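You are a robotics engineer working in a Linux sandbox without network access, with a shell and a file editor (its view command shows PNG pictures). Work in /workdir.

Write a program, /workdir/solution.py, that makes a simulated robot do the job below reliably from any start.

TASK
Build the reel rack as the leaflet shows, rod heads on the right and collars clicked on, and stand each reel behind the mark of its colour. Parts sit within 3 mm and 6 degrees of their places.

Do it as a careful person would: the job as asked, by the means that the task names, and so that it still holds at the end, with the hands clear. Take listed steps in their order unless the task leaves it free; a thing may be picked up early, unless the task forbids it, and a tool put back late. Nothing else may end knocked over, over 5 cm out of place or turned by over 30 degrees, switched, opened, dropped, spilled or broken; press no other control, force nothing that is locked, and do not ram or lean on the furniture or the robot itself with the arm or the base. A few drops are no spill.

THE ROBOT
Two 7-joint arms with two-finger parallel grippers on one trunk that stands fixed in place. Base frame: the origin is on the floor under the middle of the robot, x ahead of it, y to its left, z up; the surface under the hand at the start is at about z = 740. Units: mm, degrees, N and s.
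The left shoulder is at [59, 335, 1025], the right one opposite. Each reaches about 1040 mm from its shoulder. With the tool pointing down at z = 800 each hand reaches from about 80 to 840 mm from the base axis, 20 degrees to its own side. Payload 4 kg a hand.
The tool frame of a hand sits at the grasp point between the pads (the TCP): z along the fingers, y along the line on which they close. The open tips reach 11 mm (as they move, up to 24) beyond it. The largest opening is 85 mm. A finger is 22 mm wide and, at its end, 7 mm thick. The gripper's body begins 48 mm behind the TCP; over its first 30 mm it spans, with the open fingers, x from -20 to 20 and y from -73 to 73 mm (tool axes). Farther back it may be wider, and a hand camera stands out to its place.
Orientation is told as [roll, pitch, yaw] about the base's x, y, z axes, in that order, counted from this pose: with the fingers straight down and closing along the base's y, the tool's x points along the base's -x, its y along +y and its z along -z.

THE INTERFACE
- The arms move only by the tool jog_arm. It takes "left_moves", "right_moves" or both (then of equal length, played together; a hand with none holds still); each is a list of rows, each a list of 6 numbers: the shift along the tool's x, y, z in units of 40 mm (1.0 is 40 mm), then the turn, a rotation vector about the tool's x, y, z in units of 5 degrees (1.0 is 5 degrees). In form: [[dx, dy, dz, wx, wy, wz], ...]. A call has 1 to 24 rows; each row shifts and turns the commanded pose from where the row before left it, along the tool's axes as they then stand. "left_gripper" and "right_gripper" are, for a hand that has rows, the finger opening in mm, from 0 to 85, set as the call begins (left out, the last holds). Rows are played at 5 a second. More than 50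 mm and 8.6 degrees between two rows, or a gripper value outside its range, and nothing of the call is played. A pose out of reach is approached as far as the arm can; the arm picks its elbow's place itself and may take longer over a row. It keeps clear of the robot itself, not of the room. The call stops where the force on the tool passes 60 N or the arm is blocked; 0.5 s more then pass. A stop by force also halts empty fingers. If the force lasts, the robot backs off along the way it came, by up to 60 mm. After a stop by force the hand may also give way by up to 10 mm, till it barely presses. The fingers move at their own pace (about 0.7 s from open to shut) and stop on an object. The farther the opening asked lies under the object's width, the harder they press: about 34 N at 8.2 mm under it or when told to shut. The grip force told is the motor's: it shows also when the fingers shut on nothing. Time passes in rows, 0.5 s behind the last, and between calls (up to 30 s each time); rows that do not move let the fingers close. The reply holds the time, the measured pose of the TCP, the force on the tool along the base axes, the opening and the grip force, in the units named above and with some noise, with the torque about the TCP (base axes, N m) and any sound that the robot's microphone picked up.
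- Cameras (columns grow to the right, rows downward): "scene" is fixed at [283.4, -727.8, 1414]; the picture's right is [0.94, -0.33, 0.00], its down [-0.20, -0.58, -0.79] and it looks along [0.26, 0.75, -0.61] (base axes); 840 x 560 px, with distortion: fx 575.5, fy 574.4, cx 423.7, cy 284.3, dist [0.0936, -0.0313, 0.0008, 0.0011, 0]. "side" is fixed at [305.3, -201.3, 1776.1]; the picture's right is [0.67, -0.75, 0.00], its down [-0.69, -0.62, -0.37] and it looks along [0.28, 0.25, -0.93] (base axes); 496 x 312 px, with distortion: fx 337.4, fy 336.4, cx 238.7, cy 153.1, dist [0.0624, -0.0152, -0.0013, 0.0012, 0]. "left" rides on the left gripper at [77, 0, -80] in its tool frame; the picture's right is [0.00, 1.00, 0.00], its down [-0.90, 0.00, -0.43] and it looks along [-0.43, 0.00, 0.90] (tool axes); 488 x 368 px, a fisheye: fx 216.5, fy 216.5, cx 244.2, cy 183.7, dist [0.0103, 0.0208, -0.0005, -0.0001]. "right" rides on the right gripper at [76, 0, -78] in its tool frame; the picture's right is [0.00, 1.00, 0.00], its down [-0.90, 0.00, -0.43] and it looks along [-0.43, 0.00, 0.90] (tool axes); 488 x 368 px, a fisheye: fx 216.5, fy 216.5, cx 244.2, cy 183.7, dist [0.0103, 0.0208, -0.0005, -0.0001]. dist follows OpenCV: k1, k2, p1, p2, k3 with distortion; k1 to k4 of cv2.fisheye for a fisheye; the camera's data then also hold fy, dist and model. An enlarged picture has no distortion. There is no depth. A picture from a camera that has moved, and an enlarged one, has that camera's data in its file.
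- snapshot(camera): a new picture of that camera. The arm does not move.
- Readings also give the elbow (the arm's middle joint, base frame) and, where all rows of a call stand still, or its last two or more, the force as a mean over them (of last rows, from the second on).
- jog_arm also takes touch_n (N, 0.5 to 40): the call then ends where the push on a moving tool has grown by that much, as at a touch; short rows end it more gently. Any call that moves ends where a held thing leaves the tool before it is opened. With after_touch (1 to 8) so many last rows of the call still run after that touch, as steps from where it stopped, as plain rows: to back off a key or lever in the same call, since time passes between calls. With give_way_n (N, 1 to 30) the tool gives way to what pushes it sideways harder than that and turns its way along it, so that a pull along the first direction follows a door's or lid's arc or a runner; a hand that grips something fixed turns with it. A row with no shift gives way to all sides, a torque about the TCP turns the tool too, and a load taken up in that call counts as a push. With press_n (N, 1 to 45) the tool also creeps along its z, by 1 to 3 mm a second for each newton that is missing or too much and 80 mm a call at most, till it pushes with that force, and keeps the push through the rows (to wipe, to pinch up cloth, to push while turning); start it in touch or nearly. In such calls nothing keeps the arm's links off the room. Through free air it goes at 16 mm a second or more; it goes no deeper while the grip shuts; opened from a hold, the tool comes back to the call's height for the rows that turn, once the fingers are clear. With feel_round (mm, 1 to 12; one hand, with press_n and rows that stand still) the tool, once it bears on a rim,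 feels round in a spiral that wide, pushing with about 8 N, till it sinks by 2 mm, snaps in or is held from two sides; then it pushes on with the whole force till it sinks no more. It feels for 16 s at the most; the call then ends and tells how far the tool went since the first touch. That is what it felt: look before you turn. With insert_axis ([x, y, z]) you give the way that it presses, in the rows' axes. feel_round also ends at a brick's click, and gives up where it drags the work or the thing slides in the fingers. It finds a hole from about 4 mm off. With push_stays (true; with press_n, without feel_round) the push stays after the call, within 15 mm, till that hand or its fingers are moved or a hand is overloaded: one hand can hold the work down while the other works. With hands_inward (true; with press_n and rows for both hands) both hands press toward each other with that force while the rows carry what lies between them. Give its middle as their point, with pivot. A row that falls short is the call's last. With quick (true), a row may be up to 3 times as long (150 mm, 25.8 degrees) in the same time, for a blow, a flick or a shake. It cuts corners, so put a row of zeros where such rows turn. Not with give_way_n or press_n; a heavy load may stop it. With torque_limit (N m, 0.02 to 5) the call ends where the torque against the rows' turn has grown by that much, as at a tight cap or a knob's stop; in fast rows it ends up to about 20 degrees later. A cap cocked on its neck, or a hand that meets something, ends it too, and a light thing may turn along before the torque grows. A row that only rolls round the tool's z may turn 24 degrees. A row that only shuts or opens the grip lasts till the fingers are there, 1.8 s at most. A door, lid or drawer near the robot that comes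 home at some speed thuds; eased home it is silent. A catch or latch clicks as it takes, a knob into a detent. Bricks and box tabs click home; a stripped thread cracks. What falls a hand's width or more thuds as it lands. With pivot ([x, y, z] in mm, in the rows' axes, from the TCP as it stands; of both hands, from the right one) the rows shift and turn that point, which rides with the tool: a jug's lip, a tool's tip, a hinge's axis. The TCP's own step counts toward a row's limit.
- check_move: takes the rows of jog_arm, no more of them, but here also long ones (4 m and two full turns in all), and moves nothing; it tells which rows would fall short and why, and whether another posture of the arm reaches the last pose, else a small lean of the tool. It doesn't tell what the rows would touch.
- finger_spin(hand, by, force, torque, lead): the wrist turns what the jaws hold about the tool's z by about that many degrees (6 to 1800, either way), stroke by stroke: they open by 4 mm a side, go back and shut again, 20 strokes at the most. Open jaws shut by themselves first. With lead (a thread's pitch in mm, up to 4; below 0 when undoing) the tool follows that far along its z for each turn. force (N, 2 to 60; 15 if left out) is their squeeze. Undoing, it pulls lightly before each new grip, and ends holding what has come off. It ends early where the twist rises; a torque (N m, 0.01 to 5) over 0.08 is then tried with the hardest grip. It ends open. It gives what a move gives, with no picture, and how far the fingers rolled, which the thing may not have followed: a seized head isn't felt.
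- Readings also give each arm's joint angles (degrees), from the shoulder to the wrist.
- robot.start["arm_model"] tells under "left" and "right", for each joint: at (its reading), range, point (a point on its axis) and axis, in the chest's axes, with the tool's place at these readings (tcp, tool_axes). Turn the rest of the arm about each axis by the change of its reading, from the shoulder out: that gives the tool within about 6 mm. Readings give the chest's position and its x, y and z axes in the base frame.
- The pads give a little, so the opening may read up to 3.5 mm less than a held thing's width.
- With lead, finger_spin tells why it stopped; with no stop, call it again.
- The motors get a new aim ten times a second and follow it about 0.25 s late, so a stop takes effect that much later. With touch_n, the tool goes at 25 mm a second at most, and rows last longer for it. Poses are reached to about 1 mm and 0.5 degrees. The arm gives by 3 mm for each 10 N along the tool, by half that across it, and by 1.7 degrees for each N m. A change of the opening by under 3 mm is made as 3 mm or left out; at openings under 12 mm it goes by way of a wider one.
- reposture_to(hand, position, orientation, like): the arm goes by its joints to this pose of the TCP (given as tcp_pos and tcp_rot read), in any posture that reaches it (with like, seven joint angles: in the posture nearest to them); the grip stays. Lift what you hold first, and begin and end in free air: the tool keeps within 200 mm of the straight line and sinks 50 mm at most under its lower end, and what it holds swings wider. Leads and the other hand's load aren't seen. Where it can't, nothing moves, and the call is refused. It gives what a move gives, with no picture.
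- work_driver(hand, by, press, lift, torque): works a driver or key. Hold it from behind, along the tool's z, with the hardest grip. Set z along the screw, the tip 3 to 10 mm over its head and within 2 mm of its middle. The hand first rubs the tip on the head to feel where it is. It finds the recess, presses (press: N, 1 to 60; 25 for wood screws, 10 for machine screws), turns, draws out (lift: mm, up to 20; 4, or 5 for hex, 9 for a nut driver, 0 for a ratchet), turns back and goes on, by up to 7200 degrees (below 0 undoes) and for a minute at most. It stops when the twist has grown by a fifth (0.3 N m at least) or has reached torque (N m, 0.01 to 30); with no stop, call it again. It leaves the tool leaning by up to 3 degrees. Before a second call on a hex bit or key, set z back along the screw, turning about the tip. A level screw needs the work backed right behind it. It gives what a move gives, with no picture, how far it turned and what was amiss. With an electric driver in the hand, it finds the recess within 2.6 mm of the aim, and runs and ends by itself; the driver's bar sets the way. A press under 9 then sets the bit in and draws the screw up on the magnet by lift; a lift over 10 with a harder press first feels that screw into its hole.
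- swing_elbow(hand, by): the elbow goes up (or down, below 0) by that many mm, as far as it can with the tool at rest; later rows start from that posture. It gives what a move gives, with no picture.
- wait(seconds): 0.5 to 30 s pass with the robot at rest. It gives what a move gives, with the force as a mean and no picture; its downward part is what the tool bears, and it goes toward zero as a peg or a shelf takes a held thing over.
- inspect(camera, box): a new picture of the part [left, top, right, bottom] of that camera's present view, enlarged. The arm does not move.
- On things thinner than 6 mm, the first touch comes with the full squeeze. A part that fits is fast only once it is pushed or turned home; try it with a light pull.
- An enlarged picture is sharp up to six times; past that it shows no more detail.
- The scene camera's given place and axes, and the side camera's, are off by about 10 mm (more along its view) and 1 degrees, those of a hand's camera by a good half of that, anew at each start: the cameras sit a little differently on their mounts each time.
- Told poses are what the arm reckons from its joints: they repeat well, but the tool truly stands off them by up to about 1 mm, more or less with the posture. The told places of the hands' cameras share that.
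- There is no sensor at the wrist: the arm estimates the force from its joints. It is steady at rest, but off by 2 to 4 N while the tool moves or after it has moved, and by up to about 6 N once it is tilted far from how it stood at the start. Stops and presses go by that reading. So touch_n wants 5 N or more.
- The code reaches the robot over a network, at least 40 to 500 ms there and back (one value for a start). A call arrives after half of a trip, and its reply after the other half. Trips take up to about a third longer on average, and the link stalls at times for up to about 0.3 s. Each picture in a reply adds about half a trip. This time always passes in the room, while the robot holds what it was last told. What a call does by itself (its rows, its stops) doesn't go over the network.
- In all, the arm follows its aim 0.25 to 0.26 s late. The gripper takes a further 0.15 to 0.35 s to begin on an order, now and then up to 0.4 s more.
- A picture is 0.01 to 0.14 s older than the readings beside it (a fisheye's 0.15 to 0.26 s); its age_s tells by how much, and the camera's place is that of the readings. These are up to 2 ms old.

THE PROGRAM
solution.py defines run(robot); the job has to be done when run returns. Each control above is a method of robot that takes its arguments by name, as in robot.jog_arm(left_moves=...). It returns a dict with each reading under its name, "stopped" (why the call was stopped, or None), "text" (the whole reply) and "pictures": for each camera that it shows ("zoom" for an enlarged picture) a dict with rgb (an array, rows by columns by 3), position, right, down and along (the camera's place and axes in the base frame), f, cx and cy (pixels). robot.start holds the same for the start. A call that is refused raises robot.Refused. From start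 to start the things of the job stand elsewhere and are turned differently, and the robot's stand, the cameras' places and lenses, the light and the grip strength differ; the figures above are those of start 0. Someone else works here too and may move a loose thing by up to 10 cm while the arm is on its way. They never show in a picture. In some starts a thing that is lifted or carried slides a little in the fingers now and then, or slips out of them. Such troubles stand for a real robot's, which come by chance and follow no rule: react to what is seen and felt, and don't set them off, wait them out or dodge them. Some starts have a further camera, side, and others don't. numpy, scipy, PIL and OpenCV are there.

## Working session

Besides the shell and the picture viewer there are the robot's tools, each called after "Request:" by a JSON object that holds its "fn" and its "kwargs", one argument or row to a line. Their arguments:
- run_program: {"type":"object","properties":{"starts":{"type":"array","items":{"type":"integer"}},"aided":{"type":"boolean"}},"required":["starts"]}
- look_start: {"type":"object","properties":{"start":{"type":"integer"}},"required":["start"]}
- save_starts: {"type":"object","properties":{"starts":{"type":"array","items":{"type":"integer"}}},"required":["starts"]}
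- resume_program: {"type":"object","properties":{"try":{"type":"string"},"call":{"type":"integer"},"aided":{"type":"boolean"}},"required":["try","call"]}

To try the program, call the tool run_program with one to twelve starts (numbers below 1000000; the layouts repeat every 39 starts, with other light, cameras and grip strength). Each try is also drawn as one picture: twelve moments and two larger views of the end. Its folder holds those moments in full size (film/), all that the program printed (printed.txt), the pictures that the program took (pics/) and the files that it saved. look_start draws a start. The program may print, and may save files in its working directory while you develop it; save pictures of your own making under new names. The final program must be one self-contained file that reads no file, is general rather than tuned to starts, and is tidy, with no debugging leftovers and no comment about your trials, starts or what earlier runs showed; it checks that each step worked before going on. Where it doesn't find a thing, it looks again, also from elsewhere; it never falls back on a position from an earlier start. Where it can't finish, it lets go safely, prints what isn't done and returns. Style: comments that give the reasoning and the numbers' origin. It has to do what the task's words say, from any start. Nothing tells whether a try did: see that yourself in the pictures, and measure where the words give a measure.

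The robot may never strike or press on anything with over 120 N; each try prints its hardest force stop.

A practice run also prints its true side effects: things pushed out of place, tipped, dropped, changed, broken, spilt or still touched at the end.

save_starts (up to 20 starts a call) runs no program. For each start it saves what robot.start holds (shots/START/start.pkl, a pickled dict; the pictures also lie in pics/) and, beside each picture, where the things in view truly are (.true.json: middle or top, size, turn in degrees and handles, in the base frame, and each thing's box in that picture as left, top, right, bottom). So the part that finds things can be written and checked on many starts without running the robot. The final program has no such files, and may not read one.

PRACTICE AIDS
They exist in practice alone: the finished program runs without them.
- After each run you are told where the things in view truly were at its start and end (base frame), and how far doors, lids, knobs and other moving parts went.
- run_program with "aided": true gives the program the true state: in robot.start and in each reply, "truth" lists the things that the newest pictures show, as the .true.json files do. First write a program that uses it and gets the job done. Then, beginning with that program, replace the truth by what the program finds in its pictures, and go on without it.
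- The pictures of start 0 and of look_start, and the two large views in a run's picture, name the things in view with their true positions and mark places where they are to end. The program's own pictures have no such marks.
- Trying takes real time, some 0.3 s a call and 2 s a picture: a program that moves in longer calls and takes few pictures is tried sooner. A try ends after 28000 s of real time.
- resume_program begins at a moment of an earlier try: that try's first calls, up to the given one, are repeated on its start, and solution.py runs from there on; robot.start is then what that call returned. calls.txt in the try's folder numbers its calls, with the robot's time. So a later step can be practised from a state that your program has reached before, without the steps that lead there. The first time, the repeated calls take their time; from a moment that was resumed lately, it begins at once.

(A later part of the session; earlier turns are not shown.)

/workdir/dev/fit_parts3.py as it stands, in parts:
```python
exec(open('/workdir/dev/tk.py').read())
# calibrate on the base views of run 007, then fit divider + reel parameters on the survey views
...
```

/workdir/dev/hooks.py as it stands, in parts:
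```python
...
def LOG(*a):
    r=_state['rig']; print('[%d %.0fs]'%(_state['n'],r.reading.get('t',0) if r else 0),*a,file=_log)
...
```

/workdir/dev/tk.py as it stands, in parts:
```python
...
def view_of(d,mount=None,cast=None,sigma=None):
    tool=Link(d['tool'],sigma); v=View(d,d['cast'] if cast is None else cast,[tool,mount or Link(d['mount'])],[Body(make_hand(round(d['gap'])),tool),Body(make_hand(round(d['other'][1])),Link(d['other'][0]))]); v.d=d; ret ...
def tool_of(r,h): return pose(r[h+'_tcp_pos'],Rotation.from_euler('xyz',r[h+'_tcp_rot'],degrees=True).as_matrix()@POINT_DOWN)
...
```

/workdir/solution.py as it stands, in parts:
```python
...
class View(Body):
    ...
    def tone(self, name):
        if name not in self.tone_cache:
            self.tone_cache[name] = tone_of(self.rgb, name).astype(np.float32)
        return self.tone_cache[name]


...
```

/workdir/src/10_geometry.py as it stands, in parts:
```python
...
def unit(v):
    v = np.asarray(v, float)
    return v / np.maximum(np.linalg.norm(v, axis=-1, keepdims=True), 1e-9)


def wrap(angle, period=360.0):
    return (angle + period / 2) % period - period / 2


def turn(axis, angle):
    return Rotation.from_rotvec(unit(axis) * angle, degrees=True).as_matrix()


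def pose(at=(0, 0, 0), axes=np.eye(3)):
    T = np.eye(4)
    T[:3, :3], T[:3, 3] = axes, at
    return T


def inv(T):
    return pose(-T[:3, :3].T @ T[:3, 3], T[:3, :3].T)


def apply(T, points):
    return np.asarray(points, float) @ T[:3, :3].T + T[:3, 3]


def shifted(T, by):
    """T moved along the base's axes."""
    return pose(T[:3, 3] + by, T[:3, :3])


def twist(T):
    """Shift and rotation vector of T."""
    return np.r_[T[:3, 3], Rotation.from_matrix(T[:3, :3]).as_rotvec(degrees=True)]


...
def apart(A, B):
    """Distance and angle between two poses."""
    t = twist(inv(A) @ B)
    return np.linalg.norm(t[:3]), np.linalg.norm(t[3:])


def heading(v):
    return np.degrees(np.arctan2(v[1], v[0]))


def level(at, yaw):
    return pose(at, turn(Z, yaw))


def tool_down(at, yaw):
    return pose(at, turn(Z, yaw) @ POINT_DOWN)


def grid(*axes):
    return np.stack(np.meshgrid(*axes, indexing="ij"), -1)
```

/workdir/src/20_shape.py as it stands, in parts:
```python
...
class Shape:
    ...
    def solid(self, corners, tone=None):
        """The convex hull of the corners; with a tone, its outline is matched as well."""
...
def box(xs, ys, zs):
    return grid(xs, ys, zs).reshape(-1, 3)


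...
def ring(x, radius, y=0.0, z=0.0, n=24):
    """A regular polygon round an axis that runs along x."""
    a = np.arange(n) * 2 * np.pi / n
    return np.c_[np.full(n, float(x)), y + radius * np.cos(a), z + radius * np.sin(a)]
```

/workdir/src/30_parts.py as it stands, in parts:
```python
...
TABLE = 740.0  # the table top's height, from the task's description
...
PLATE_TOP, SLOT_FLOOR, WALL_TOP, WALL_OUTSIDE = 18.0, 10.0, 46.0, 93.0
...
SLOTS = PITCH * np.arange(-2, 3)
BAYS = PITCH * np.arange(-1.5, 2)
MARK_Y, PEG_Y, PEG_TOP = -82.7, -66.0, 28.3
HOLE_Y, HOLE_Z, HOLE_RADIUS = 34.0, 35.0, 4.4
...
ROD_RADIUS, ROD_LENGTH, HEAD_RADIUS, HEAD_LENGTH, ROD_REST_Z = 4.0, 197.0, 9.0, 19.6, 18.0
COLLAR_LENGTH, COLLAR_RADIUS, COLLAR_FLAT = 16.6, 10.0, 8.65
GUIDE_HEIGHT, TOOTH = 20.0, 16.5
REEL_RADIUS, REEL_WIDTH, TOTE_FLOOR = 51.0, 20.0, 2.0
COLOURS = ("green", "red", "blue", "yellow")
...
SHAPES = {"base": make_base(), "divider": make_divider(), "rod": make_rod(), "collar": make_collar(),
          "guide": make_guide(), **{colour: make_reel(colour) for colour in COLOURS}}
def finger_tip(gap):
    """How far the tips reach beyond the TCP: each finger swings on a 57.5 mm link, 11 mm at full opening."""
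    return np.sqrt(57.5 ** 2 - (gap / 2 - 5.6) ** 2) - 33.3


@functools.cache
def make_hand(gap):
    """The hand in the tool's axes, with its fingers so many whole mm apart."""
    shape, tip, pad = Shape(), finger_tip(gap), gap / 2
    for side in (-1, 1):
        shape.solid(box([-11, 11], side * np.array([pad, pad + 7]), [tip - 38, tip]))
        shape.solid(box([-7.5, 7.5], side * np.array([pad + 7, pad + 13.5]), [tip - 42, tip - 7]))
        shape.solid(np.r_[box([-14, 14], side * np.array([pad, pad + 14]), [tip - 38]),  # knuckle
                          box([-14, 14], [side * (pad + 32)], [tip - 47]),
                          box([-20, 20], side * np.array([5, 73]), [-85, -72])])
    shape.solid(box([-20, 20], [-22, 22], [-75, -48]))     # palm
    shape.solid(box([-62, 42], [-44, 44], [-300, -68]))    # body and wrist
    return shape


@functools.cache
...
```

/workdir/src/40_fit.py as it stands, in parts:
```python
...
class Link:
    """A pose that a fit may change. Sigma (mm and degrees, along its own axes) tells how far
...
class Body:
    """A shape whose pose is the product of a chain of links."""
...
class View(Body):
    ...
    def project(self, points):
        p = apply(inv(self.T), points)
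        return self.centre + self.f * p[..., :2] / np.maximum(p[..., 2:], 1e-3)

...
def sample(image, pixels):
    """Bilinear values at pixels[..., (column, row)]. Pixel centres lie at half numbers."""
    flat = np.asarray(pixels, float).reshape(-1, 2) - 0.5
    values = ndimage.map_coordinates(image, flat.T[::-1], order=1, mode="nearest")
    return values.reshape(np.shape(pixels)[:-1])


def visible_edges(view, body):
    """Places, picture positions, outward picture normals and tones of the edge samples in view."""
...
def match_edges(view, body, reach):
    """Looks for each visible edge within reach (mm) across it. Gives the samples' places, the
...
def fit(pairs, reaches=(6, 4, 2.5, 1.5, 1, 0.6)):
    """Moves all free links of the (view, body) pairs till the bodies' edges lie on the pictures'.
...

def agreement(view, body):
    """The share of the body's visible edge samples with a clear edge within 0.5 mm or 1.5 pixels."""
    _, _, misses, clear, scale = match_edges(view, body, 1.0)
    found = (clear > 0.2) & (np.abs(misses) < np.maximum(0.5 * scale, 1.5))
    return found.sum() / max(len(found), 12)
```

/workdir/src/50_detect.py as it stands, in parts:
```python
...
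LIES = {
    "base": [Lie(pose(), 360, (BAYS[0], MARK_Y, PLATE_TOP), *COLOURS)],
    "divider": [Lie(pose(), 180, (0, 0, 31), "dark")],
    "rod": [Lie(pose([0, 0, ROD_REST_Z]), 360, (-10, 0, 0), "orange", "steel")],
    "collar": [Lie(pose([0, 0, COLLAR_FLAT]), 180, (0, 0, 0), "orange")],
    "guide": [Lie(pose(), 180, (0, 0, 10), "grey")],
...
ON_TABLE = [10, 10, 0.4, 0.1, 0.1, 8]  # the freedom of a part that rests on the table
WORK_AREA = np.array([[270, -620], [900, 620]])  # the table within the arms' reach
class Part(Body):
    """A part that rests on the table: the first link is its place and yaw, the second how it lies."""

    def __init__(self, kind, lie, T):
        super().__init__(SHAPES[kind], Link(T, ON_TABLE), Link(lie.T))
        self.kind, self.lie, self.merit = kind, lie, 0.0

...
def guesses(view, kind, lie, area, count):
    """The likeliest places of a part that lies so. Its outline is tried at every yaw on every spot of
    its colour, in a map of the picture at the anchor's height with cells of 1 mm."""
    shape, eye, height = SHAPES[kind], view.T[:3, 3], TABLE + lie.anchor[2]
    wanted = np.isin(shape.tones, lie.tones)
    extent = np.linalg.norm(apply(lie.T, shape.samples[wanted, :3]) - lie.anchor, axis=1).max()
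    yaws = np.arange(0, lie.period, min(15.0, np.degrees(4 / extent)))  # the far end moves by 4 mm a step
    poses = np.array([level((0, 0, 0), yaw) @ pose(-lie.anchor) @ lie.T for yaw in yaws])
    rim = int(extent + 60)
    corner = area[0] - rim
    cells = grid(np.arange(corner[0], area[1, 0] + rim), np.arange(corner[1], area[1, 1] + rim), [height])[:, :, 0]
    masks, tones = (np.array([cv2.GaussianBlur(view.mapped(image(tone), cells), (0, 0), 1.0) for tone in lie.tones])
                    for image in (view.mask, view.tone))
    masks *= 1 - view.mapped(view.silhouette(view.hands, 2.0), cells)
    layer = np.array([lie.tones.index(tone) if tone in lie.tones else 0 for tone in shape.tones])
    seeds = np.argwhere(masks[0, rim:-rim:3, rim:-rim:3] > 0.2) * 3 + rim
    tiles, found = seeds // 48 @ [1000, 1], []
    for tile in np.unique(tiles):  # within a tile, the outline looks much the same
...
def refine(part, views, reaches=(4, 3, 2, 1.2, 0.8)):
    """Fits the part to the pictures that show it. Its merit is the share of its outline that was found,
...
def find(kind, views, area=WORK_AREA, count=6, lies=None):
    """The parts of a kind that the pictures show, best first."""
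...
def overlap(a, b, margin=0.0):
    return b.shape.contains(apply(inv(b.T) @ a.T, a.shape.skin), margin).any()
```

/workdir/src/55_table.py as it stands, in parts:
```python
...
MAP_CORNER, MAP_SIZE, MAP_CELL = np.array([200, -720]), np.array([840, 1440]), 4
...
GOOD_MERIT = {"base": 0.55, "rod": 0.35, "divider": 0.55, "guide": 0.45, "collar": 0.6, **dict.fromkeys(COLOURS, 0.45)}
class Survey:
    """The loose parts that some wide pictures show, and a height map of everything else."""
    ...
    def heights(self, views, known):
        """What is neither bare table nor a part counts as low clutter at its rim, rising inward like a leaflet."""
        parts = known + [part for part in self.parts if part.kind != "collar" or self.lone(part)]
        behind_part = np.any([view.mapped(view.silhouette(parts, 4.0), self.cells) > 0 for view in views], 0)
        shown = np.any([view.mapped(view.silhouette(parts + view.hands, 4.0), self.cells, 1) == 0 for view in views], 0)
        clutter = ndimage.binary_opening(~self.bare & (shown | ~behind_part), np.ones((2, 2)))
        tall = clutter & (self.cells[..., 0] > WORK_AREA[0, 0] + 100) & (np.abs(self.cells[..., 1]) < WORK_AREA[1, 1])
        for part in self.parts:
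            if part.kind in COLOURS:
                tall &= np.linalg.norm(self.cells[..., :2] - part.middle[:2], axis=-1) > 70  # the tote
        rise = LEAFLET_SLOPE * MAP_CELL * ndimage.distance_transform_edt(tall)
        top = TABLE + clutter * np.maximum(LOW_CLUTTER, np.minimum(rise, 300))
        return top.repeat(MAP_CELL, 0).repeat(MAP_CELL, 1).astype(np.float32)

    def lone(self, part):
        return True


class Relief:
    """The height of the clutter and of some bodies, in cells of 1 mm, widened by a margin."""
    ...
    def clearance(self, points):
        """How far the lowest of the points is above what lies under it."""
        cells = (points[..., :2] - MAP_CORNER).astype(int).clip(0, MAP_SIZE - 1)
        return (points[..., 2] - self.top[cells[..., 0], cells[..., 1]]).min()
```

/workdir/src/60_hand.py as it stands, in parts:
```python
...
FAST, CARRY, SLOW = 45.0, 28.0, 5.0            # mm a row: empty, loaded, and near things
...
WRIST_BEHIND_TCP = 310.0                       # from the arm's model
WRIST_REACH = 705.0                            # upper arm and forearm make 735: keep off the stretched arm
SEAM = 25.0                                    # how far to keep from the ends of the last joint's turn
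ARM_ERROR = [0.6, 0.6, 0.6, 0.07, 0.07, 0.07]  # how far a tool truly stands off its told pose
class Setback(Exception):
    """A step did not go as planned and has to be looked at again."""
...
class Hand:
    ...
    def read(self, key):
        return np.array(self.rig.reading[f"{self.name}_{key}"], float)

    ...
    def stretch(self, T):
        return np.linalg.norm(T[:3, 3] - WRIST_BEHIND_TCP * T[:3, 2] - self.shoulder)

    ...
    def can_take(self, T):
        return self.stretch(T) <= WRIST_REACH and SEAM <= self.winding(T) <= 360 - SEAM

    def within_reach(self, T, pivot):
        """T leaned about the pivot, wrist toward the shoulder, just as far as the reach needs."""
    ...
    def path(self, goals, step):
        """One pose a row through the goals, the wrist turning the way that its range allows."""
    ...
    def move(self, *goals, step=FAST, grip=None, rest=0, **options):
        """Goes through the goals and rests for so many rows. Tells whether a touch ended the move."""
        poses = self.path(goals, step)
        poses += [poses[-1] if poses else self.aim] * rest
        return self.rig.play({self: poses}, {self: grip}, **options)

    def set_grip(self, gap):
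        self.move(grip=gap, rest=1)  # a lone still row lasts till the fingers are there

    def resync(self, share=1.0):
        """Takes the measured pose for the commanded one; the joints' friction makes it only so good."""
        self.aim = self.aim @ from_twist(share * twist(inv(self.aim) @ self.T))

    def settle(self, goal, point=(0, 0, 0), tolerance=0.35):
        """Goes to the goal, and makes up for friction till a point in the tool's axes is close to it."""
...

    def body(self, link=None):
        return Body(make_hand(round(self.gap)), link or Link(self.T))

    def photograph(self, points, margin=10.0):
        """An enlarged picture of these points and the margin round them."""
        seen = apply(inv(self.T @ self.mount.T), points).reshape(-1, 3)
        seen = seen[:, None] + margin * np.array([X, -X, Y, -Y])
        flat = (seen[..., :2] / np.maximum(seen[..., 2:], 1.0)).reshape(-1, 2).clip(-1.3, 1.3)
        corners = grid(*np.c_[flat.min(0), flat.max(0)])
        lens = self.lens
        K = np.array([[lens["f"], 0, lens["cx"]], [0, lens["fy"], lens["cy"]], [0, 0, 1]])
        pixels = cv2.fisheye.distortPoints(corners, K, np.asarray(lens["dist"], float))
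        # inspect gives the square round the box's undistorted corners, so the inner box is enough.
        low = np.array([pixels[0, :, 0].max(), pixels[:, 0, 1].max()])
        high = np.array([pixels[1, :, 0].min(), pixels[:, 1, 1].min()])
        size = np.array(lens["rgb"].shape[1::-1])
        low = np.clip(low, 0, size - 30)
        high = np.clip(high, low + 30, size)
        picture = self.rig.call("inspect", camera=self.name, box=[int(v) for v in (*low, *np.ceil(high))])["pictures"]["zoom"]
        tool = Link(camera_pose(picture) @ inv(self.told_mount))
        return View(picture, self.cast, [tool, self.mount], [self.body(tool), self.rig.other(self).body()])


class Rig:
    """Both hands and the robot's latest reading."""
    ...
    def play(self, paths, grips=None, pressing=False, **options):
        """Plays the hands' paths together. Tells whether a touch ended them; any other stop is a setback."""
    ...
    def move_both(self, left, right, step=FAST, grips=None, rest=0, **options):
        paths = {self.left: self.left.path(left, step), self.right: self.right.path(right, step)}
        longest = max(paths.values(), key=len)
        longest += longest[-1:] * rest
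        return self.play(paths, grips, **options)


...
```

View /workdir/tmp/b.png

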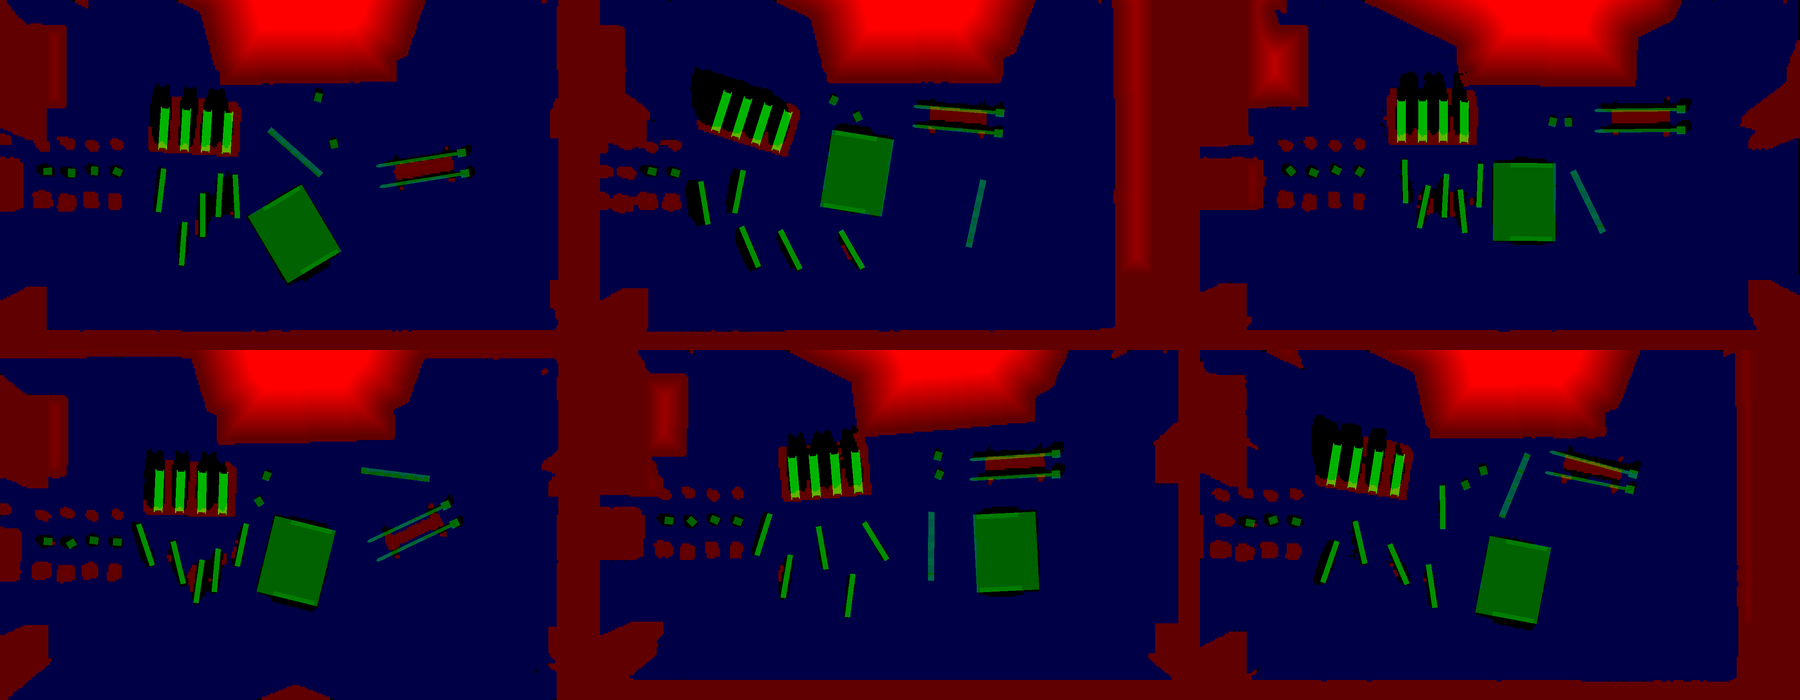

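```bash
cd /workdir && python3 - <<'E'
s=open('src/55_table.py').read()
s=s.replace("parts = known + [part for part in self.parts if part.kind != \"collar\" or self.lone(part)]","parts = known + self.parts")
s=s.replace('''
    def lone(self, part):
        return True
''','')
s=s.replace(" & (np.abs(self.cells[..., 1]) < WORK_AREA[1, 1])","")
open('src/55_table.py','w').write(s)
s=open('src/30_parts.py').read()
a=s.index('@functools.cache\ndef hand_points')
s=s[:a].rstrip()+'\n'
s=s.replace("def make_hand(gap):","def make_hand(gap, camera=True):").replace('''    # body and wrist
''','''    # body and wrist
    if camera:
        shape.solid(box([42, 110], [-25, 25], [-220, -62]))
''')
open('src/30_parts.py','w').write(s)
s=open('src/60_hand.py').read()
s=s.replace('''    def body(self, link=None):
        return Body(make_hand(round(self.gap)), link or Link(self.T))
''','''    def body(self, T=None):
        return Body(make_hand(round(self.gap)), Link(self.T if T is None else T))
''')
s=s.replace("[self.body(tool), self","[Body(make_hand(round(self.gap), camera=False), tool), self")
s=s.replace("WRIST_REACH = 705.0 ","WRIST_REACH = 712.0 ")
open('src/60_hand.py','w').write(s)
t=open('dev/tk.py').read().replace("make_hand(round(d['gap']))","make_hand(round(d['gap']),False)")
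open('dev/tk.py','w').write(t)
E
cat > src/65_plan.py <<'E'


# ----------------------------------------------------------------------------
# Where parts go, and how they are held
# ----------------------------------------------------------------------------

HOVER = 105.0  # this far back from a grasp, the hand's camera has the part in the middle of its view
REEL_Z = HOLE_Z + np.sqrt((REEL_RADIUS + ROD_RADIUS) ** 2 - HOLE_Y ** 2)  # a reel rests on both rods
ROUND = ("rod", "collar") + COLOURS  # their turn about their own x doesn't matter


class Seat:
    """A part's place in the rack's axes. It goes in along 'way', from 'standoff' mm before the place,
    and is pushed home with 'force'. 'eyes' are the directions from which the free hand watches."""

    def __init__(self, name, kind, hands, T, way, standoff, force, eyes=()):
        self.name, self.kind, self.hands, self.way, self.eyes = name, kind, hands, way, eyes
        self.standoff, self.force = standoff, force
        self.poses = [T] if kind in ("rod", "collar") else [T, T @ pose(axes=turn(Z, 180))]


SEATS = (
    [Seat(f"divider {i + 1}", "divider", ["left"], pose((x, 0, SLOT_FLOOR)), -Z, 38, 20, [(0.85, 0, 1)])
     for i, x in enumerate(SLOTS)]
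    + [Seat(f"{name} rod", "rod", ["right"], level((WALL_OUTSIDE, y, HOLE_Z), 180), -X, ROD_LENGTH + 14, 20,
            [(-0.45, -0.8, 0.85), (-0.45, 0.15, 1)]) for name, y in (("back", HOLE_Y), ("front", -HOLE_Y))]
    + [Seat(f"{name} collar", "collar", ["left"], pose((-WALL_OUTSIDE - COLLAR_LENGTH / 2, y, HOLE_Z)), X, 24, 36)
       for name, y in (("back", HOLE_Y), ("front", -HOLE_Y))]
    + [Seat("tape guide", "guide", ["left", "right"], pose((0, PEG_Y, PLATE_TOP)), -Z, 26, 20)]
    + [Seat(f"{colour} reel", colour, ["left"], pose((x, 0, REEL_Z)), -Z, 60, 6) for colour, x in zip(COLOURS, BAYS)])


class Grip:
    """A way to pinch a part, in its own axes: the pads close along 'across' on 'width' mm, from 'opening';
    the tips go 'bite' mm beyond 'point', but no lower than 'drop' under it. For reach the hand may lean
    about 'lean_axis', which keeps the pads flat on the part. With 'ahead', the camera is on the other side."""

    def __init__(self, across, point, width, opening, bite, drop=np.inf, lean_axis=None, ahead=None):
        self.across, self.point, self.width, self.opening = across, point, width, opening
        self.bite, self.drop, self.ahead = bite, drop, ahead
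        self.lean_axis = across if lean_axis is None else lean_axis

    def tools(self, T):
        """The leans and tool poses for a part at T."""
        across, lean_axis = T[:3, :3] @ self.across, T[:3, :3] @ self.lean_axis
        if abs(across[2]) > 0.3:
            return
        down = unit(across * across[2] - Z)
        for lean in (0, -6, 6, -12, 12, -18, 18, -24, 24, -30, 30):
            sine, cosine = np.sin(np.radians(abs(lean))), np.cos(np.radians(lean))
            bite = min(self.bite, (self.drop - 11 * sine) / cosine)  # a pad's corner comes lowest
            for sign in (1, -1):
                y, z = np.array([sign * across, down]) @ turn(lean_axis, lean).T
                x = np.cross(y, z)
                if bite > self.bite - 4.5 and (self.ahead is None or x @ T[:3, :3] @ self.ahead < 0):
                    yield abs(lean), pose(apply(T, self.point) + (bite - finger_tip(self.width)) * z, np.c_[x, y, z])


# The grips with which a part can go into the rack.
GRIPS = {
    # The fingers go into the second and fourth slot, over the base's centre of weight.
    "base": [Grip(X, (0, -13, PLATE_TOP), 60.2, 66, 5.5, 6.5)],
    "divider": [Grip(X, (0, y, 51), 12, opening, 10) for opening in (19, 16) for y in (0, -10, 10)],
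    # The pads stay 2 mm behind the head's or the collar's face, which has to meet the wall.
    "rod": [Grip(Y, (-13, 0, 0), 2 * HEAD_RADIUS, 28, 7, lean_axis=X, ahead=X)],
    "collar": [Grip(Y, (-4.7, 0, 0), 2 * COLLAR_RADIUS, 28, 7.2, 7.2, ahead=X)],
    # By its middle tooth: there is no room for a finger between the guide and the dividers.
    "guide": [Grip(X, (0, 0, 16), TOOTH, 23, 3.6, 3.6)],
    **{colour: [Grip(X, (0, 0, 0), REEL_WIDTH, 28, 17 - REEL_RADIUS)] for colour in COLOURS}}

# Further grips that are good enough to bring a part nearer.
OTHER_GRIPS = {
    "collar": [Grip(X, (0, 0, 0), COLLAR_LENGTH, 25, 7.2, 7.2)],
    "guide": [Grip(Y, (0, 0, 10), 14.2, 23, 6, 8)]}


class Load(Body):
    """A part in a hand. The middle link is its slide between the pads."""
    SLIDE = [5, 0.8, 5, 0.7, 6, 0.7]

    def __init__(self, hand, part, grip, tool):
        pinch = pose((0, 0, finger_tip(grip.width) - 8))
        super().__init__(part.shape, Link(tool), Link(pinch, self.SLIDE), Link(inv(tool @ pinch) @ part.T))
        self.hand, self.kind, self.grip = hand, part.kind, grip

    @property
    def in_hand(self):
        return self.chain[1].T @ self.chain[2].T

    def tool_for(self, T, roll=False):
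        """The tool's pose that puts the part at T; with roll, turned about the part's x till most upright."""
        tool = inv(self.in_hand)
        if roll:
            T = T @ pose(axes=turn(X, heading(-T[2, 1:3]) - heading(tool[1:3, 2])))
        return T @ tool


def backed_off(T, distance):
    return T @ pose((0, 0, -distance))
E
cat > src/70_job.py <<'E'


# ----------------------------------------------------------------------------
# The job
# ----------------------------------------------------------------------------

TRIES = 5
GUARD = 9.0  # N: a touch that ends a careful move; the reading drifts by up to 4 N
KIT = {**dict.fromkeys(COLOURS, 1), "rod": 2, "divider": 5, "guide": 1, "collar": 2}  # easiest to tell first


class Job:
    def __init__(self, robot):
        self.rig = Rig(robot)
        self.hands = {"left": self.rig.left, "right": self.rig.right}
        self.rack, self.load = None, None
        self.loose, self.fitted, self.not_parts = [], {}, []
        self.clutter = np.full(MAP_SIZE, TABLE + 110, np.float32)  # until surveyed: as high as the reels

    # ---- moving about

    def assembly(self):
        return [self.rack, *self.fitted.values()] if self.rack else []

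    def relief(self, margin, without=None):
        held_base = self.load and self.load.kind == "base"
        bodies = self.loose + ([] if held_base else self.assembly())
        return Relief(self.clutter, [body for body in bodies if body is not without], margin)

    def crowded(self, hand, poses):
        other = self.rig.other(hand).body()
        return any(overlap(body, other, 30.0) or overlap(other, body, 30.0) for body in map(hand.body, poses))

    def travel(self, hand, goal, grip=None):
        """Goes straight to the goal or, if anything is in the way, just high enough over it."""
        points, step = make_hand(round(max(hand.gap, grip or 0))).skin, FAST
        if self.load and self.load.hand is hand:
            points, step = np.vstack([points, apply(self.load.in_hand, self.load.shape.skin)]), CARRY
        relief, line = self.relief(8), [hand.aim] + hand.path([goal], 8.0)
        needed = np.array([T[2, 3] + 9.5 - relief.clearance(apply(T, points)) for T in line])
        goals = [goal]
        if (needed > [T[2, 3] for T in line]).any():
            goals = [shifted(T, Z * max(needed.max() - T[2, 3], 0)) for T in (hand.aim, goal)] + goals
        if self.crowded(hand, hand.path(goals, FAST)[::2] + [goal]):
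            self.park(self.rig.other(hand))
        hand.move(*goals, step=step, grip=grip, rest=1)

    def park(self, hand):
        at = np.array([400, hand.side * 430, 1020])
        goal = tool_down(at, heading(at - hand.shoulder) + np.clip(hand.winding(hand.aim), 60, 300))
        if np.linalg.norm(hand.T[:3, 3] - at) > 5:
            hand.move(shifted(hand.aim, Z * max(900 - hand.aim[2, 3], 0)), goal)

    # ---- looking

    def look(self, hand, points, margin=10.0):
        view = hand.photograph(points, margin)
        view.screens += self.assembly()
        if self.load:
            self.load.chain[0].T = self.load.hand.T
            view.screens.append(self.load)
        return view

    def watch(self, hand, points, toward_eye, distances=(300, 350, 400, 450)):
        """Photographs the points from that direction, with the least awkward pose of the hand."""
        target, ray = (points.min(0) + points.max(0)) / 2, -unit(toward_eye)
        mount, relief, choices = hand.mount.T, self.relief(15), []
        for yaw in range(0, 360, 15):
            upright = tool_down((0, 0, 0), yaw)[:3, :3]
            swing = Rotation.align_vectors(ray, upright @ mount[:3, 2])[0].as_rotvec(degrees=True)
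            lean = max(np.linalg.norm(swing) - 10, 0)  # 10 degrees off the camera's axis is clear of the fingers
            axes = turn(swing, lean) @ upright
            for distance in distances:
                T = pose(target - distance * ray - axes @ mount[:3, 3], axes)
                if hand.can_take(T) and T[0, 3] - WRIST_BEHIND_TCP * T[0, 2] > 230:  # the wrist keeps off the trunk
                    choices.append((lean + 0.1 * abs(hand.winding(T) - hand.winding(hand.aim)) + 0.2 * distance, T))
        for _, T in sorted(choices, key=lambda choice: choice[0]):
            if relief.clearance(apply(T, make_hand(85).skin)) > 15 and not (self.load and self.crowded(hand, [T])):
                self.travel(hand, T, grip=85)
                return self.look(hand, points)
        raise Setback(f"the {hand.name} hand has nowhere to watch from")

    def wide_views(self):
        """Four pictures from 300 mm up that cover the table, one hand inward while the other is outward."""
        views = []
        for hand in self.hands.values():
            if hand.T[2, 3] < 1000:
                self.park(hand)
        for ys in ((130, -370), (370, -130)):
            self.rig.move_both(*([tool_down((540, y, 1040), 90 * np.sign(y))] for y in ys), rest=1,
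                               grips=dict.fromkeys(self.hands.values(), 85))
            for hand, y in zip(self.hands.values(), ys):
                views.append(hand.photograph(box([270, 850], [y - 220 * hand.side, y + 180 * hand.side], [TABLE]), 0))
        return views

    def survey(self, views=None):
        """Finds all parts that are still loose, and what else stands about."""
        done = [seat.kind for seat in SEATS if seat.name in self.fitted]
        views = views or self.wide_views()
        if self.fitted:
            self.follow_rack(views)
        result = Survey(views, {kind: n - done.count(kind) for kind, n in KIT.items() if n > done.count(kind)}, self.assembly())
        self.loose, self.clutter = result.parts, result.clutter

    def follow_rack(self, views):
        """Finds the rack again, wherever it has gone."""
        for view in views:
            view.screens += self.assembly()
        if refine(self.rack, views).merit < GOOD_MERIT["base"]:
            for view in views:
                view.screens = list(view.hands)
            found = find("base", views, count=2)
            if not found or found[0].merit < 0.3:
                raise Setback("the rack is not in sight")
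            self.rack.chain[0].T = found[0].chain[0].T
        self.level_rack()
        for view in views:
            view.screens = list(view.hands)

    def level_rack(self):
        """Takes the rack's latest place and yaw as the start of the next fit."""
        link = self.rack.chain[0]
        link.first = link.T = level((*link.T[:2, 3], TABLE), heading(link.T[:3, 0]))

    def calibrate(self):
        """Finds the base, and from three pictures of it with each hand turned differently, where the
        cameras truly sit on the hands: they are up to 16 mm off their told places."""
        wide = self.wide_views()
        base, views = find_base(wide, WORK_AREA), []
        middle = base.middle * [1, 1, 0] + Z * TABLE
        for hand in (self.rig.right, self.rig.left):
            self.park(self.rig.other(hand))
            hand.mount.T = hand.told_mount
            for winding in (90, 180, 270)[::hand.side]:
                T = tool_down(middle + 175 * Z, heading(middle - hand.shoulder) + winding) @ pose((-45, 0, 0))
                hand.move(hand.within_reach(T, middle), rest=1)
                view = hand.photograph(base.points, 20)
                seen = find_base([view], middle[:2] + [[-170], [170]])
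                tool = view.chain[0]
                tool.T, tool.sigma = base.T @ inv(seen.T) @ tool.T, np.array(ARM_ERROR)
                views.append(view)
        rack = Part("base", base.lie, level((*base.T[:2, 3], TABLE), heading(base.T[:3, 0])), [30, 30, 0.1, 0.02, 0.02, 8])
        for hand in self.hands.values():
            hand.mount.sigma = np.array([8, 8, 12, 0.7, 0.7, 0.7])
        agreements = fit([(view, rack) for view in views], (2, 2, 1.5, 1, 1, 0.6))
        for hand in self.hands.values():
            hand.mount.sigma = None
        if min(agreements) < 0.75 or max(apart(view.chain[0].first, view.chain[0].T)[0] for view in views) > 3:
            raise Setback("the pictures of the base don't agree")
        self.rack = Part("base", base.lie, rack.T)
        self.survey(wide)

    # ---- picking up and setting down

    def plan(self, part, grips, hands, fits=lambda load: True):
        """The best load that a hand can make of the part: in reach, clear of all else, fit for its purpose."""
        reliefs = [self.relief(margin, without=part) for margin in (0, 2, 5)]
        best, least = None, np.inf
        for rank, grip in enumerate(grips):
            points = make_hand(grip.opening).skin
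            for lean, tool in grip.tools(part.T):
                for hand in hands:
                    cost = lean + 2 * rank + 0.01 * hand.stretch(tool) + 0.02 * abs(hand.winding(tool) - 180)
                    if cost < least and hand.can_take(tool) and hand.can_take(backed_off(tool, HOVER)):
                        swept = np.vstack([apply(backed_off(tool, back), points) for back in (0, 15, 40)])
                        tight = sum(relief.clearance(swept) < 0 for relief in reliefs)
                        load = Load(hand, part, grip, tool)
                        if tight < 3 and cost + 8 * tight ** 2 < least and fits(load):
                            best, least = load, cost + 8 * tight ** 2
        return best

    def find_again(self, hand, part):
        """Updates the part from a close picture; tells how far it was off."""
        view = self.look(hand, part.points, 25)
        view.screens = [body for body in view.screens if body is not part]
        anchor = apply(part.chain[0].T, part.lie.anchor)
        others = [other for other in self.loose if other is not part]
        found = [seen for seen in find(part.kind, [view], anchor[:2] + [[-24], [24]], 3, [part.lie])
                 if seen.merit > CLOSE_MERIT[part.kind] and not any(overlap(seen, other, -2.0) for other in others)]
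        if not found:
            raise Setback(f"the {part.kind} is no longer where it was")
        T = found[0].chain[0].T
        if abs(wrap(heading(T[:3, 0]) - heading(part.chain[0].T[:3, 0]))) > 90 and part.kind != "base":
            T = T @ level(2 * (inv(T) @ found[0].T)[:3, 3] * [1, 1, 0], 180)  # the same outline, end for end
        off = np.linalg.norm(apply(T @ part.lie.T, part.shape.skin) - part.points, axis=1).max()
        part.chain[0].first = part.chain[0].T = T
        part.merit = found[0].merit
        return off

    def pick(self, part, plan):
        """Looks at the part from above its grasp and again from just before it, then takes it."""
        load = plan()
        for _ in range(3):
            if load is None:
                break
            hand, hover = load.hand, backed_off(load.chain[0].T, HOVER)
            self.travel(hand, hover, grip=85)
            self.find_again(hand, part)
            load = plan()
            if load and load.hand is hand and apart(hover, backed_off(load.chain[0].T, HOVER))[1] < 20:
                break
        if load is None or load.hand is not hand:
            raise Setback(f"there is no good grasp on the {part.kind}")
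        tool, grip = load.chain[0].T, load.grip
        depth = finger_tip(grip.width) - apply(load.in_hand, part.shape.skin)[:, 2].min()
        hand.move(backed_off(tool, min(depth + 14, HOVER)), step=CARRY, grip=grip.opening, rest=3)
        if part.kind != "rod" and agreement(self.look(hand, part.points), part, 2.0) < 0.35:
            raise Setback(f"the {part.kind} has moved")
        if hand.move(tool, step=SLOW, rest=1, touch_n=GUARD):
            raise Setback(f"the fingers met something on the way to the {part.kind}")
        hand.set_grip(0)
        if abs(hand.gap - grip.width + 1) > 3:
            raise Setback(f"the fingers closed to {hand.gap:.1f} mm on the {part.kind}")
        self.load = load
        if part in self.loose:
            self.loose.remove(part)

    def release(self, back=HOVER):
        load, self.load = self.load, None
        hand = load.hand
        hand.set_grip(min(load.grip.opening, hand.gap + (4 if load.kind in COLOURS else 8)))
        hand.resync()
        hand.move(backed_off(hand.aim, 25), step=2 * SLOW)
        hand.move(backed_off(hand.aim, back - 25), rest=1)

    def set_down(self, part, T):
        """Lays the load on the table at the level pose T, and finds it there."""
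        load, hand = self.load, self.load.hand
        tool = load.tool_for(T @ part.lie.T)
        self.travel(hand, shifted(tool, 14 * Z))
        hand.move(shifted(tool, -0.5 * Z), step=3.0, rest=1, touch_n=GUARD + 6 * (part.kind == "base"))
        self.release()
        part.chain[0].first = part.chain[0].T = T
        if part is not self.rack:
            self.loose.append(part)

    def rack_place(self):
        """A place before the robot, marks toward it, with room for the hands to bring rods and collars."""
        now = self.relief(14, without=self.rack)
        later = Relief(self.clutter, [part for part in self.loose if part.kind != "divider"], 6)
        footprint = grid(np.arange(-93, 94, 6), np.arange(-91, 59, 6), [1])
        lanes = grid(np.arange(-160, 345, 6), np.arange(-60, 61, 6), [12])
        spots = grid(np.arange(350, 560, 10), np.arange(-260, 60, 10), [TABLE]).reshape(-1, 3)
        for spot in spots[np.argsort(np.hypot(2 * (spots[:, 0] - 420), spots[:, 1] + 100))]:
            T = level(spot, -90)
            if now.clearance(apply(T, footprint)) > 0 and later.clearance(apply(T, lanes)) > 0:
                return T
        raise Setback("there is no room to build the rack")

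    def bring_base(self):
        place = self.rack_place()
        self.pick(self.rack, lambda: self.plan(self.rack, GRIPS["base"], self.hands.values(),
                                               lambda load: load.hand.can_take(load.tool_for(place))))
        hand = self.load.hand
        self.set_down(self.rack, place)
        hand.set_grip(85)
        self.find_again(hand, self.rack)
        self.level_rack()

    # ---- fetching a part for its seat

    def seat_tool(self, load, seat):
        """The tool's pose that has the load in its seat, or None if the arm can't take it."""
        tools = [load.tool_for(self.rack.T @ T, load.kind in ROUND) for T in seat.poses]
        way = self.rack.T[:3, :3] @ seat.way
        tools = [T for T in tools if load.hand.can_take(T) and load.hand.can_take(shifted(T, -seat.standoff * way))]
        return min(tools, key=lambda T: abs(load.hand.winding(T) - 190), default=None)

    def plan_for(self, part, seat):
        return self.plan(part, GRIPS[part.kind], [self.hands[name] for name in seat.hands],
                         lambda load: self.seat_tool(load, seat) is not None)

    def bring_nearer(self, part, seat):
        """Moves a part that can't be taken as its seat needs to a free spot, turned as it will sit."""
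        relief, yaw = self.relief(45, without=part), heading((self.rack.T @ seat.poses[0])[:3, 0])
        spots = grid(np.arange(330, 640, 20), np.arange(-320, 320, 20), [TABLE]).reshape(-1, 3)
        for spot in spots[np.argsort(np.linalg.norm(spots[:, :2] - (500, 90), axis=1))]:
            there = Part(part.kind, part.lie, level(spot, yaw))
            if relief.clearance(there.points + Z) > 0 and self.plan_for(there, seat):
                grips = OTHER_GRIPS.get(part.kind, []) + GRIPS[part.kind]
                self.pick(part, lambda: self.plan(part, grips, self.hands.values(),
                                                  lambda load: load.hand.can_take(load.tool_for(there.T))))
                return self.set_down(part, there.chain[0].T)
        raise Setback(f"there is no free spot for the {part.kind}")

    def find_open_end(self, collar):
        """Turns the collar's x toward its open end: the blind hole shows darker than the face round it."""
        toward_robot = -np.sign(collar.T[:2, 0] @ (collar.middle[:2] - self.rig.left.shoulder[:2]))
        view = self.watch(self.rig.left, collar.points, toward_robot * collar.T[:3, 0] + Z, (200, 250, 300))
        if refine(collar, [view]).merit < CLOSE_MERIT["collar"]:
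            raise Setback("the collar is no longer where it was")
        hole, face = (sample(view.tone("light"), view.project(apply(collar.T, ring(toward_robot * COLLAR_LENGTH / 2, r)))).mean()
                      for r in (2.5, 6.8))
        LOG('hole', hole / face)
        if (hole < 0.85 * face) != (toward_robot > 0):
            collar.chain[0].first = collar.chain[0].T = collar.chain[0].T @ level((0, 0, 0), 180)

    def fetch(self, seat):
        parts = [part for part in self.loose if part.kind == seat.kind]
        if not parts:
            raise Setback(f"no {seat.kind} is in sight")
        part = min(parts, key=lambda part: abs(part.middle[1] - self.rack.T[1, 3]))
        if part.kind == "collar":
            self.find_open_end(part)
        if self.plan_for(part, seat) is None:
            self.bring_nearer(part, seat)
        self.pick(part, lambda: self.plan_for(part, seat))

    # ---- putting a part into its seat

    def line_up(self, seat):
        """Holds the load before its seat, measures it against the rack in the same pictures, and corrects."""
        load, hand = self.load, self.load.hand

        def goal():
            tool = self.seat_tool(load, seat)
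            if tool is None:
                raise Setback(f"the rack is out of reach for the {seat.name}")
            return shifted(tool, -seat.standoff * self.rack.T[:3, :3] @ seat.way)

        self.travel(hand, goal())
        for _ in range(3):
            self.level_rack()
            near = apply(self.rack.T, box([-93, 93], [-91, 58], [PLATE_TOP]))
            views = [] if load.kind == "rod" else [self.look(hand, load.points), self.look(hand, near, 0)]
            for eye in seat.eyes:
                load.chain[0].T = hand.T
                middle = apply(load.T, (ROD_LENGTH if load.kind == "rod" else 0, 0, 0))
                views.append(self.watch(self.rig.other(hand), middle + box([-70, 70], [-70, 70], [0]), self.rack.T[:3, :3] @ eye))
                views[-1].chain[0].sigma = 2 * np.array(ARM_ERROR)
            agreements = fit([(view, body) for body in (self.rack, load) for view in views], (9, 9, 6, 4, 2.5, 1.5, 1, 0.6))
            LOG('line_up', seat.name, np.round(agreements, 2), 'slide', twist(inv(load.chain[1].first) @ load.chain[1].T), 'rack', twist(inv(self.rack.chain[0].first) @ self.rack.T))
            DRAW(views, [self.rack, load])
            if max(agreements[:len(views)]) < 0.5:
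                raise Setback("the rack is not where it was")
            if max(agreements[len(views):]) < 0.4:
                raise Setback(f"the {seat.name} is not in the fingers as it was")
            shift, angle = apart(hand.T, goal())
            hand.settle(goal(), apply(load.in_hand, leading_points(load, seat)))
            if shift < 5 and angle < 3:
                return

    def push_home(self, seat):
        load, hand = self.load, self.load.hand
        tool, way = self.seat_tool(load, seat), self.rack.T[:3, :3] @ seat.way
        start = hand.aim
        home = shifted(start, way * ((tool[:3, 3] - start[:3, 3]) @ way))
        if load.kind == "collar":
            self.back_rod(seat)
        hand.move(shifted(home, 1.0 * way), step=4.0, rest=1, touch_n=min(GUARD + 3, seat.force))
        LOG('short', (home[:3, 3] - hand.T[:3, 3]) @ way, 'side', twist(inv(tool) @ hand.T))
        if (home[:3, 3] - hand.T[:3, 3]) @ way > (12 if load.kind == "collar" else 4):
            raise Setback(f"the {seat.name} did not go in")
        if load.kind == "collar":
            other = self.rig.other(hand)
            self.rig.play({hand: hand.path([shifted(hand.aim, 12 * way)], 1.0), other: other.path([shifted(other.aim, -6 * way)], 0.5)},
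                          pressing=True, touch_n=seat.force)
        elif load.kind not in COLOURS:
            hand.move(shifted(home, 9 * way), step=1.5, pressing=True, touch_n=seat.force)
        LOG('pushed', (home[:3, 3] - hand.T[:3, 3]) @ way)
        hand.resync()
        hand.move(rest=2, pressing=True)

    def back_rod(self, seat):
        """Sets the right hand's shut fingers behind the rod's head, so that the collar doesn't push it out."""
        hand, y = self.rig.right, seat.poses[0][1, 3]
        at = apply(self.rack.T, (WALL_OUTSIDE + HEAD_LENGTH + 11, y, HOLE_Z - 7 + finger_tip(0)))
        tool, out = tool_down(at, heading(-self.rack.T[:3, 0])), self.rack.T[:3, 0]
        self.travel(hand, shifted(tool, 22 * out), grip=0)
        hand.move(tool, step=3.0, rest=1, touch_n=GUARD)

    def confirm(self, seat, hand):
        body = Body(SHAPES[seat.kind], self.rack.chain[0], Link(seat.poses[0], [2, 2, 2, 2, 2, 2]))
        self.level_rack()
        hand.set_grip(85)
        view = self.look(hand, np.vstack([body.points, self.rack.points]), 0)
        view.screens.append(body)
        agreements = fit([(view, self.rack), (view, body)], (6, 4, 2.5, 1.5, 1, 0.6))
        LOG('confirm', seat.name, np.round(agreements, 2), twist(inv(seat.poses[0]) @ body.chain[1].T), 'rack', twist(inv(self.rack.chain[0].first) @ self.rack.T))
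        DRAW([view], [self.rack, body])
        self.fitted[seat.name] = Body(body.shape, self.rack.chain[0], Link(seat.poses[0]))

    def fill(self, seat):
        if self.load is None:
            self.fetch(seat)
        hand = self.load.hand
        self.line_up(seat)
        self.push_home(seat)
        self.release()
        if seat.kind == "collar":
            other = self.rig.other(hand)
            other.move(shifted(other.T, 15 * self.rack.T[:3, 0]), step=SLOW)
        self.confirm(seat, hand)


CLOSE_MERIT = {"base": 0.6, "rod": 0.35, "divider": 0.55, "guide": 0.45, "collar": 0.7, **dict.fromkeys(COLOURS, 0.5)}


def leading_points(load, seat):
    return {"rod": [(ROD_LENGTH, 0, 0)], "divider": [(0, -52, 0), (0, 52, 0)], "guide": [(-73, 0, 0), (73, 0, 0)]}.get(load.kind, [(0, 0, 0)])


def find_base(views, area):
    """The base in the picture that shows it best, before the cameras' places are known."""
    found = []
    for view in views:
        for guess in guesses(view, "base", LIES["base"][0], area, 3):
            found.append(refine(Part("base", guess.lie, guess.T, [10, 10, 10, 0.7, 0.7, 8]), [view], (8, 6, 4, 3, 2, 1.2, 0.8)))
    base = max(found, key=lambda part: part.merit, default=None)
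    if base is None or base.merit < GOOD_MERIT["base"]:
        raise Setback("the base is not in sight")
    return base
E
python3 - <<'E'
s=open('/workdir/src/50_detect.py').read()
s=s.replace("def __init__(self, kind, lie, T):\n        super().__init__(SHAPES[kind], Link(T, ON_TABLE)","def __init__(self, kind, lie, T, sigma=ON_TABLE):\n        super().__init__(SHAPES[kind], Link(T, sigma)")
s=s.replace("    rim = int(extent + 60)\n","    rim, area = int(extent + 60), np.asarray(area, int)\n")
open('/workdir/src/50_detect.py','w').write(s)
s=open('/workdir/src/40_fit.py').read()
a=s.index('def agreement')
s=s[:a]+'''def agreement(view, body, tolerance=0.5):
    """The share of the body's visible edge samples with a clear edge within the tolerance (mm) or 1.5 pixels."""
    _, _, misses, clear, scale = match_edges(view, body, 2 * tolerance)
    found = (clear > 0.2) & (np.abs(misses) < np.maximum(tolerance * scale, 1.5))
    return found.sum() / max(len(found), 12)
'''
open('/workdir/src/40_fit.py','w').write(s)
E
cat >> dev/hooks.py <<'E'
def DRAW(views,bodies):
    for v in views:
        im=(255*np.clip(v.rgb/1.5,0,1)**.7).astype('u1')[...,::-1].copy()
        for b in bodies:
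            _,px,n,_=visible_edges(v,b); _,_,m,c,sc=match_edges(v,b,1.0)
            for p,mm,cc,s in zip(px,m,c,sc): cv2.circle(im,(int(p[0]),int(p[1])),1,(0,255,0) if cc>.2 and abs(mm)<max(1.5,.5*s) else (255,0,255),-1)
        _os.makedirs('o',exist_ok=True); cv2.imwrite('o/%03d.jpg'%v.n,im)
_fa=Job.find_again
def _fa2(self,hand,part):
    off=_fa(self,hand,part); tr=[t for t in (_state['tr'] or []) if part.kind in t['name']]
    LOG('find_again',part.kind,'off %.1f merit %.2f'%(off,part.merit),part.middle,'yaw %.1f'%heading(part.T[:3,0]),'true',min([t['centre'] for t in tr],key=lambda c:np.linalg.norm(c-part.middle),default=None)); return off
Job.find_again=_fa2
_ag=agreement
def agreement(view,body,tolerance=0.5):
    a=_ag(view,body,tolerance)
    if tolerance>1: LOG('second look',body.kind,'%.2f'%a)
    return a
def SAVE(job,name):
    rig=job.rig; robot=rig.robot; rig.robot=None
    _pk.dump(dict(job=job,n=_state['n']),open('state_%s.pkl'%name.replace(' ','_'),'wb')); rig.robot=robot; LOG('SAVED',name)
E
cat > dev/exp_job.py <<'E'
def run(robot):
    job=Job(robot)
    try:
        job.calibrate(); LOG('parts',[(p.kind,*p.middle[:2].round().tolist(),round(p.merit,2)) for p in job.loose])
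        job.bring_base()
        for seat in SEATS:
            LOG('=====',seat.name); job.fill(seat)
        print('done')
    except Exception as e:
        LOG(_tb.format_exc()); print('FAIL',_state['n'],repr(e)[:200])
    print('cpu %.0f'%_tm.process_time())
E
dev/build.sh dev/exp_job.py
```

```text
1439 solution.py
```

Request:
{"fn": "run_program", "kwargs": {
  "starts": [1],
  "aided": true
}}

```text
start 1: the program ran to its end; ended at 300 s after 171 calls; force stops 0; side effects: rack rod0 is still touched; picture: runs/008_start1/film.png
truly, at the start (base frame, mm): reel rack base middle [564.0, -96.0, 763.0], turned 167.0 degrees; black divider middle [496.0, 239.0, 771.0], turned -111.0 degrees; black divider middle [579.0, 183.0, 771.0], turned -90.0 degrees; black divider middle [543.0, 145.0, 771.0], turned -93.0 degrees; black divider middle [544.0, 110.0, 771.0], turned -91.0 degrees; black divider middle [511.0, 32.0, 771.0], turned -93.0 degrees; steel rod middle [627.0, -319.0, 758.0], turned -29.0 degrees; steel rod middle [672.0, -341.0, 758.0], turned -29.0 degrees; grey tape guide middle [728.0, -137.0, 750.0], turned 82.0 degrees; blue reel middle [753.0, 213.0, 793.0], turned 23.0 degrees; yellow reel middle [742.0, 164.0, 793.0], turned 23.0 degrees; red reel middle [730.0, 114.0, 793.0], turned 23.0 degrees; green reel middle [719.0, 65.0, 793.0], turned 23.0 degrees; orange collar middle [776.0, -16.0, 749.0], turned 58.0 degrees; orange collar middle [791.0, -72.0, 749.0], turned 88.0 degrees; blue servo middle [557.0, 337.0, 757.0], turned -93.0 degrees
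truly, at the end (base frame, mm): reel rack base middle [403.0, -101.0, 763.0], turned -90.0 degrees; black divider middle [421.0, -175.0, 781.0], turned -90.0 degrees; black divider middle [420.0, -138.0, 781.0], turned -90.0 degrees; black divider middle [420.0, -102.0, 781.0], turned -90.0 degrees; black divider middle [420.0, -65.0, 781.0], turned -90.0 degrees; black divider middle [420.0, -28.0, 781.0], turned -90.0 degrees; steel rod middle [454.0, -133.0, 774.0], turned 72.0 degrees; steel rod middle [671.0, -341.0, 758.0], turned -29.0 degrees; grey tape guide middle [728.0, -137.0, 750.0], turned 82.0 degrees; blue reel middle [753.0, 213.0, 793.0], turned 23.0 degrees; yellow reel middle [742.0, 164.0, 793.0], turned 23.0 degrees; red reel middle [730.0, 114.0, 793.0], turned 23.0 degrees; green reel middle [719.0, 65.0, 793.0], turned 23.0 degrees; orange collar middle [776.0, -16.0, 749.0], turned 58.0 degrees; orange collar middle [791.0, -72.0, 749.0], turned 88.0 degrees; rod rest middle [649.0, -330.0, 750.0], turned -117.0 degrees
FAIL 171 Setback('the right hand fell 29 mm and 0 degrees short')
cpu 27
```

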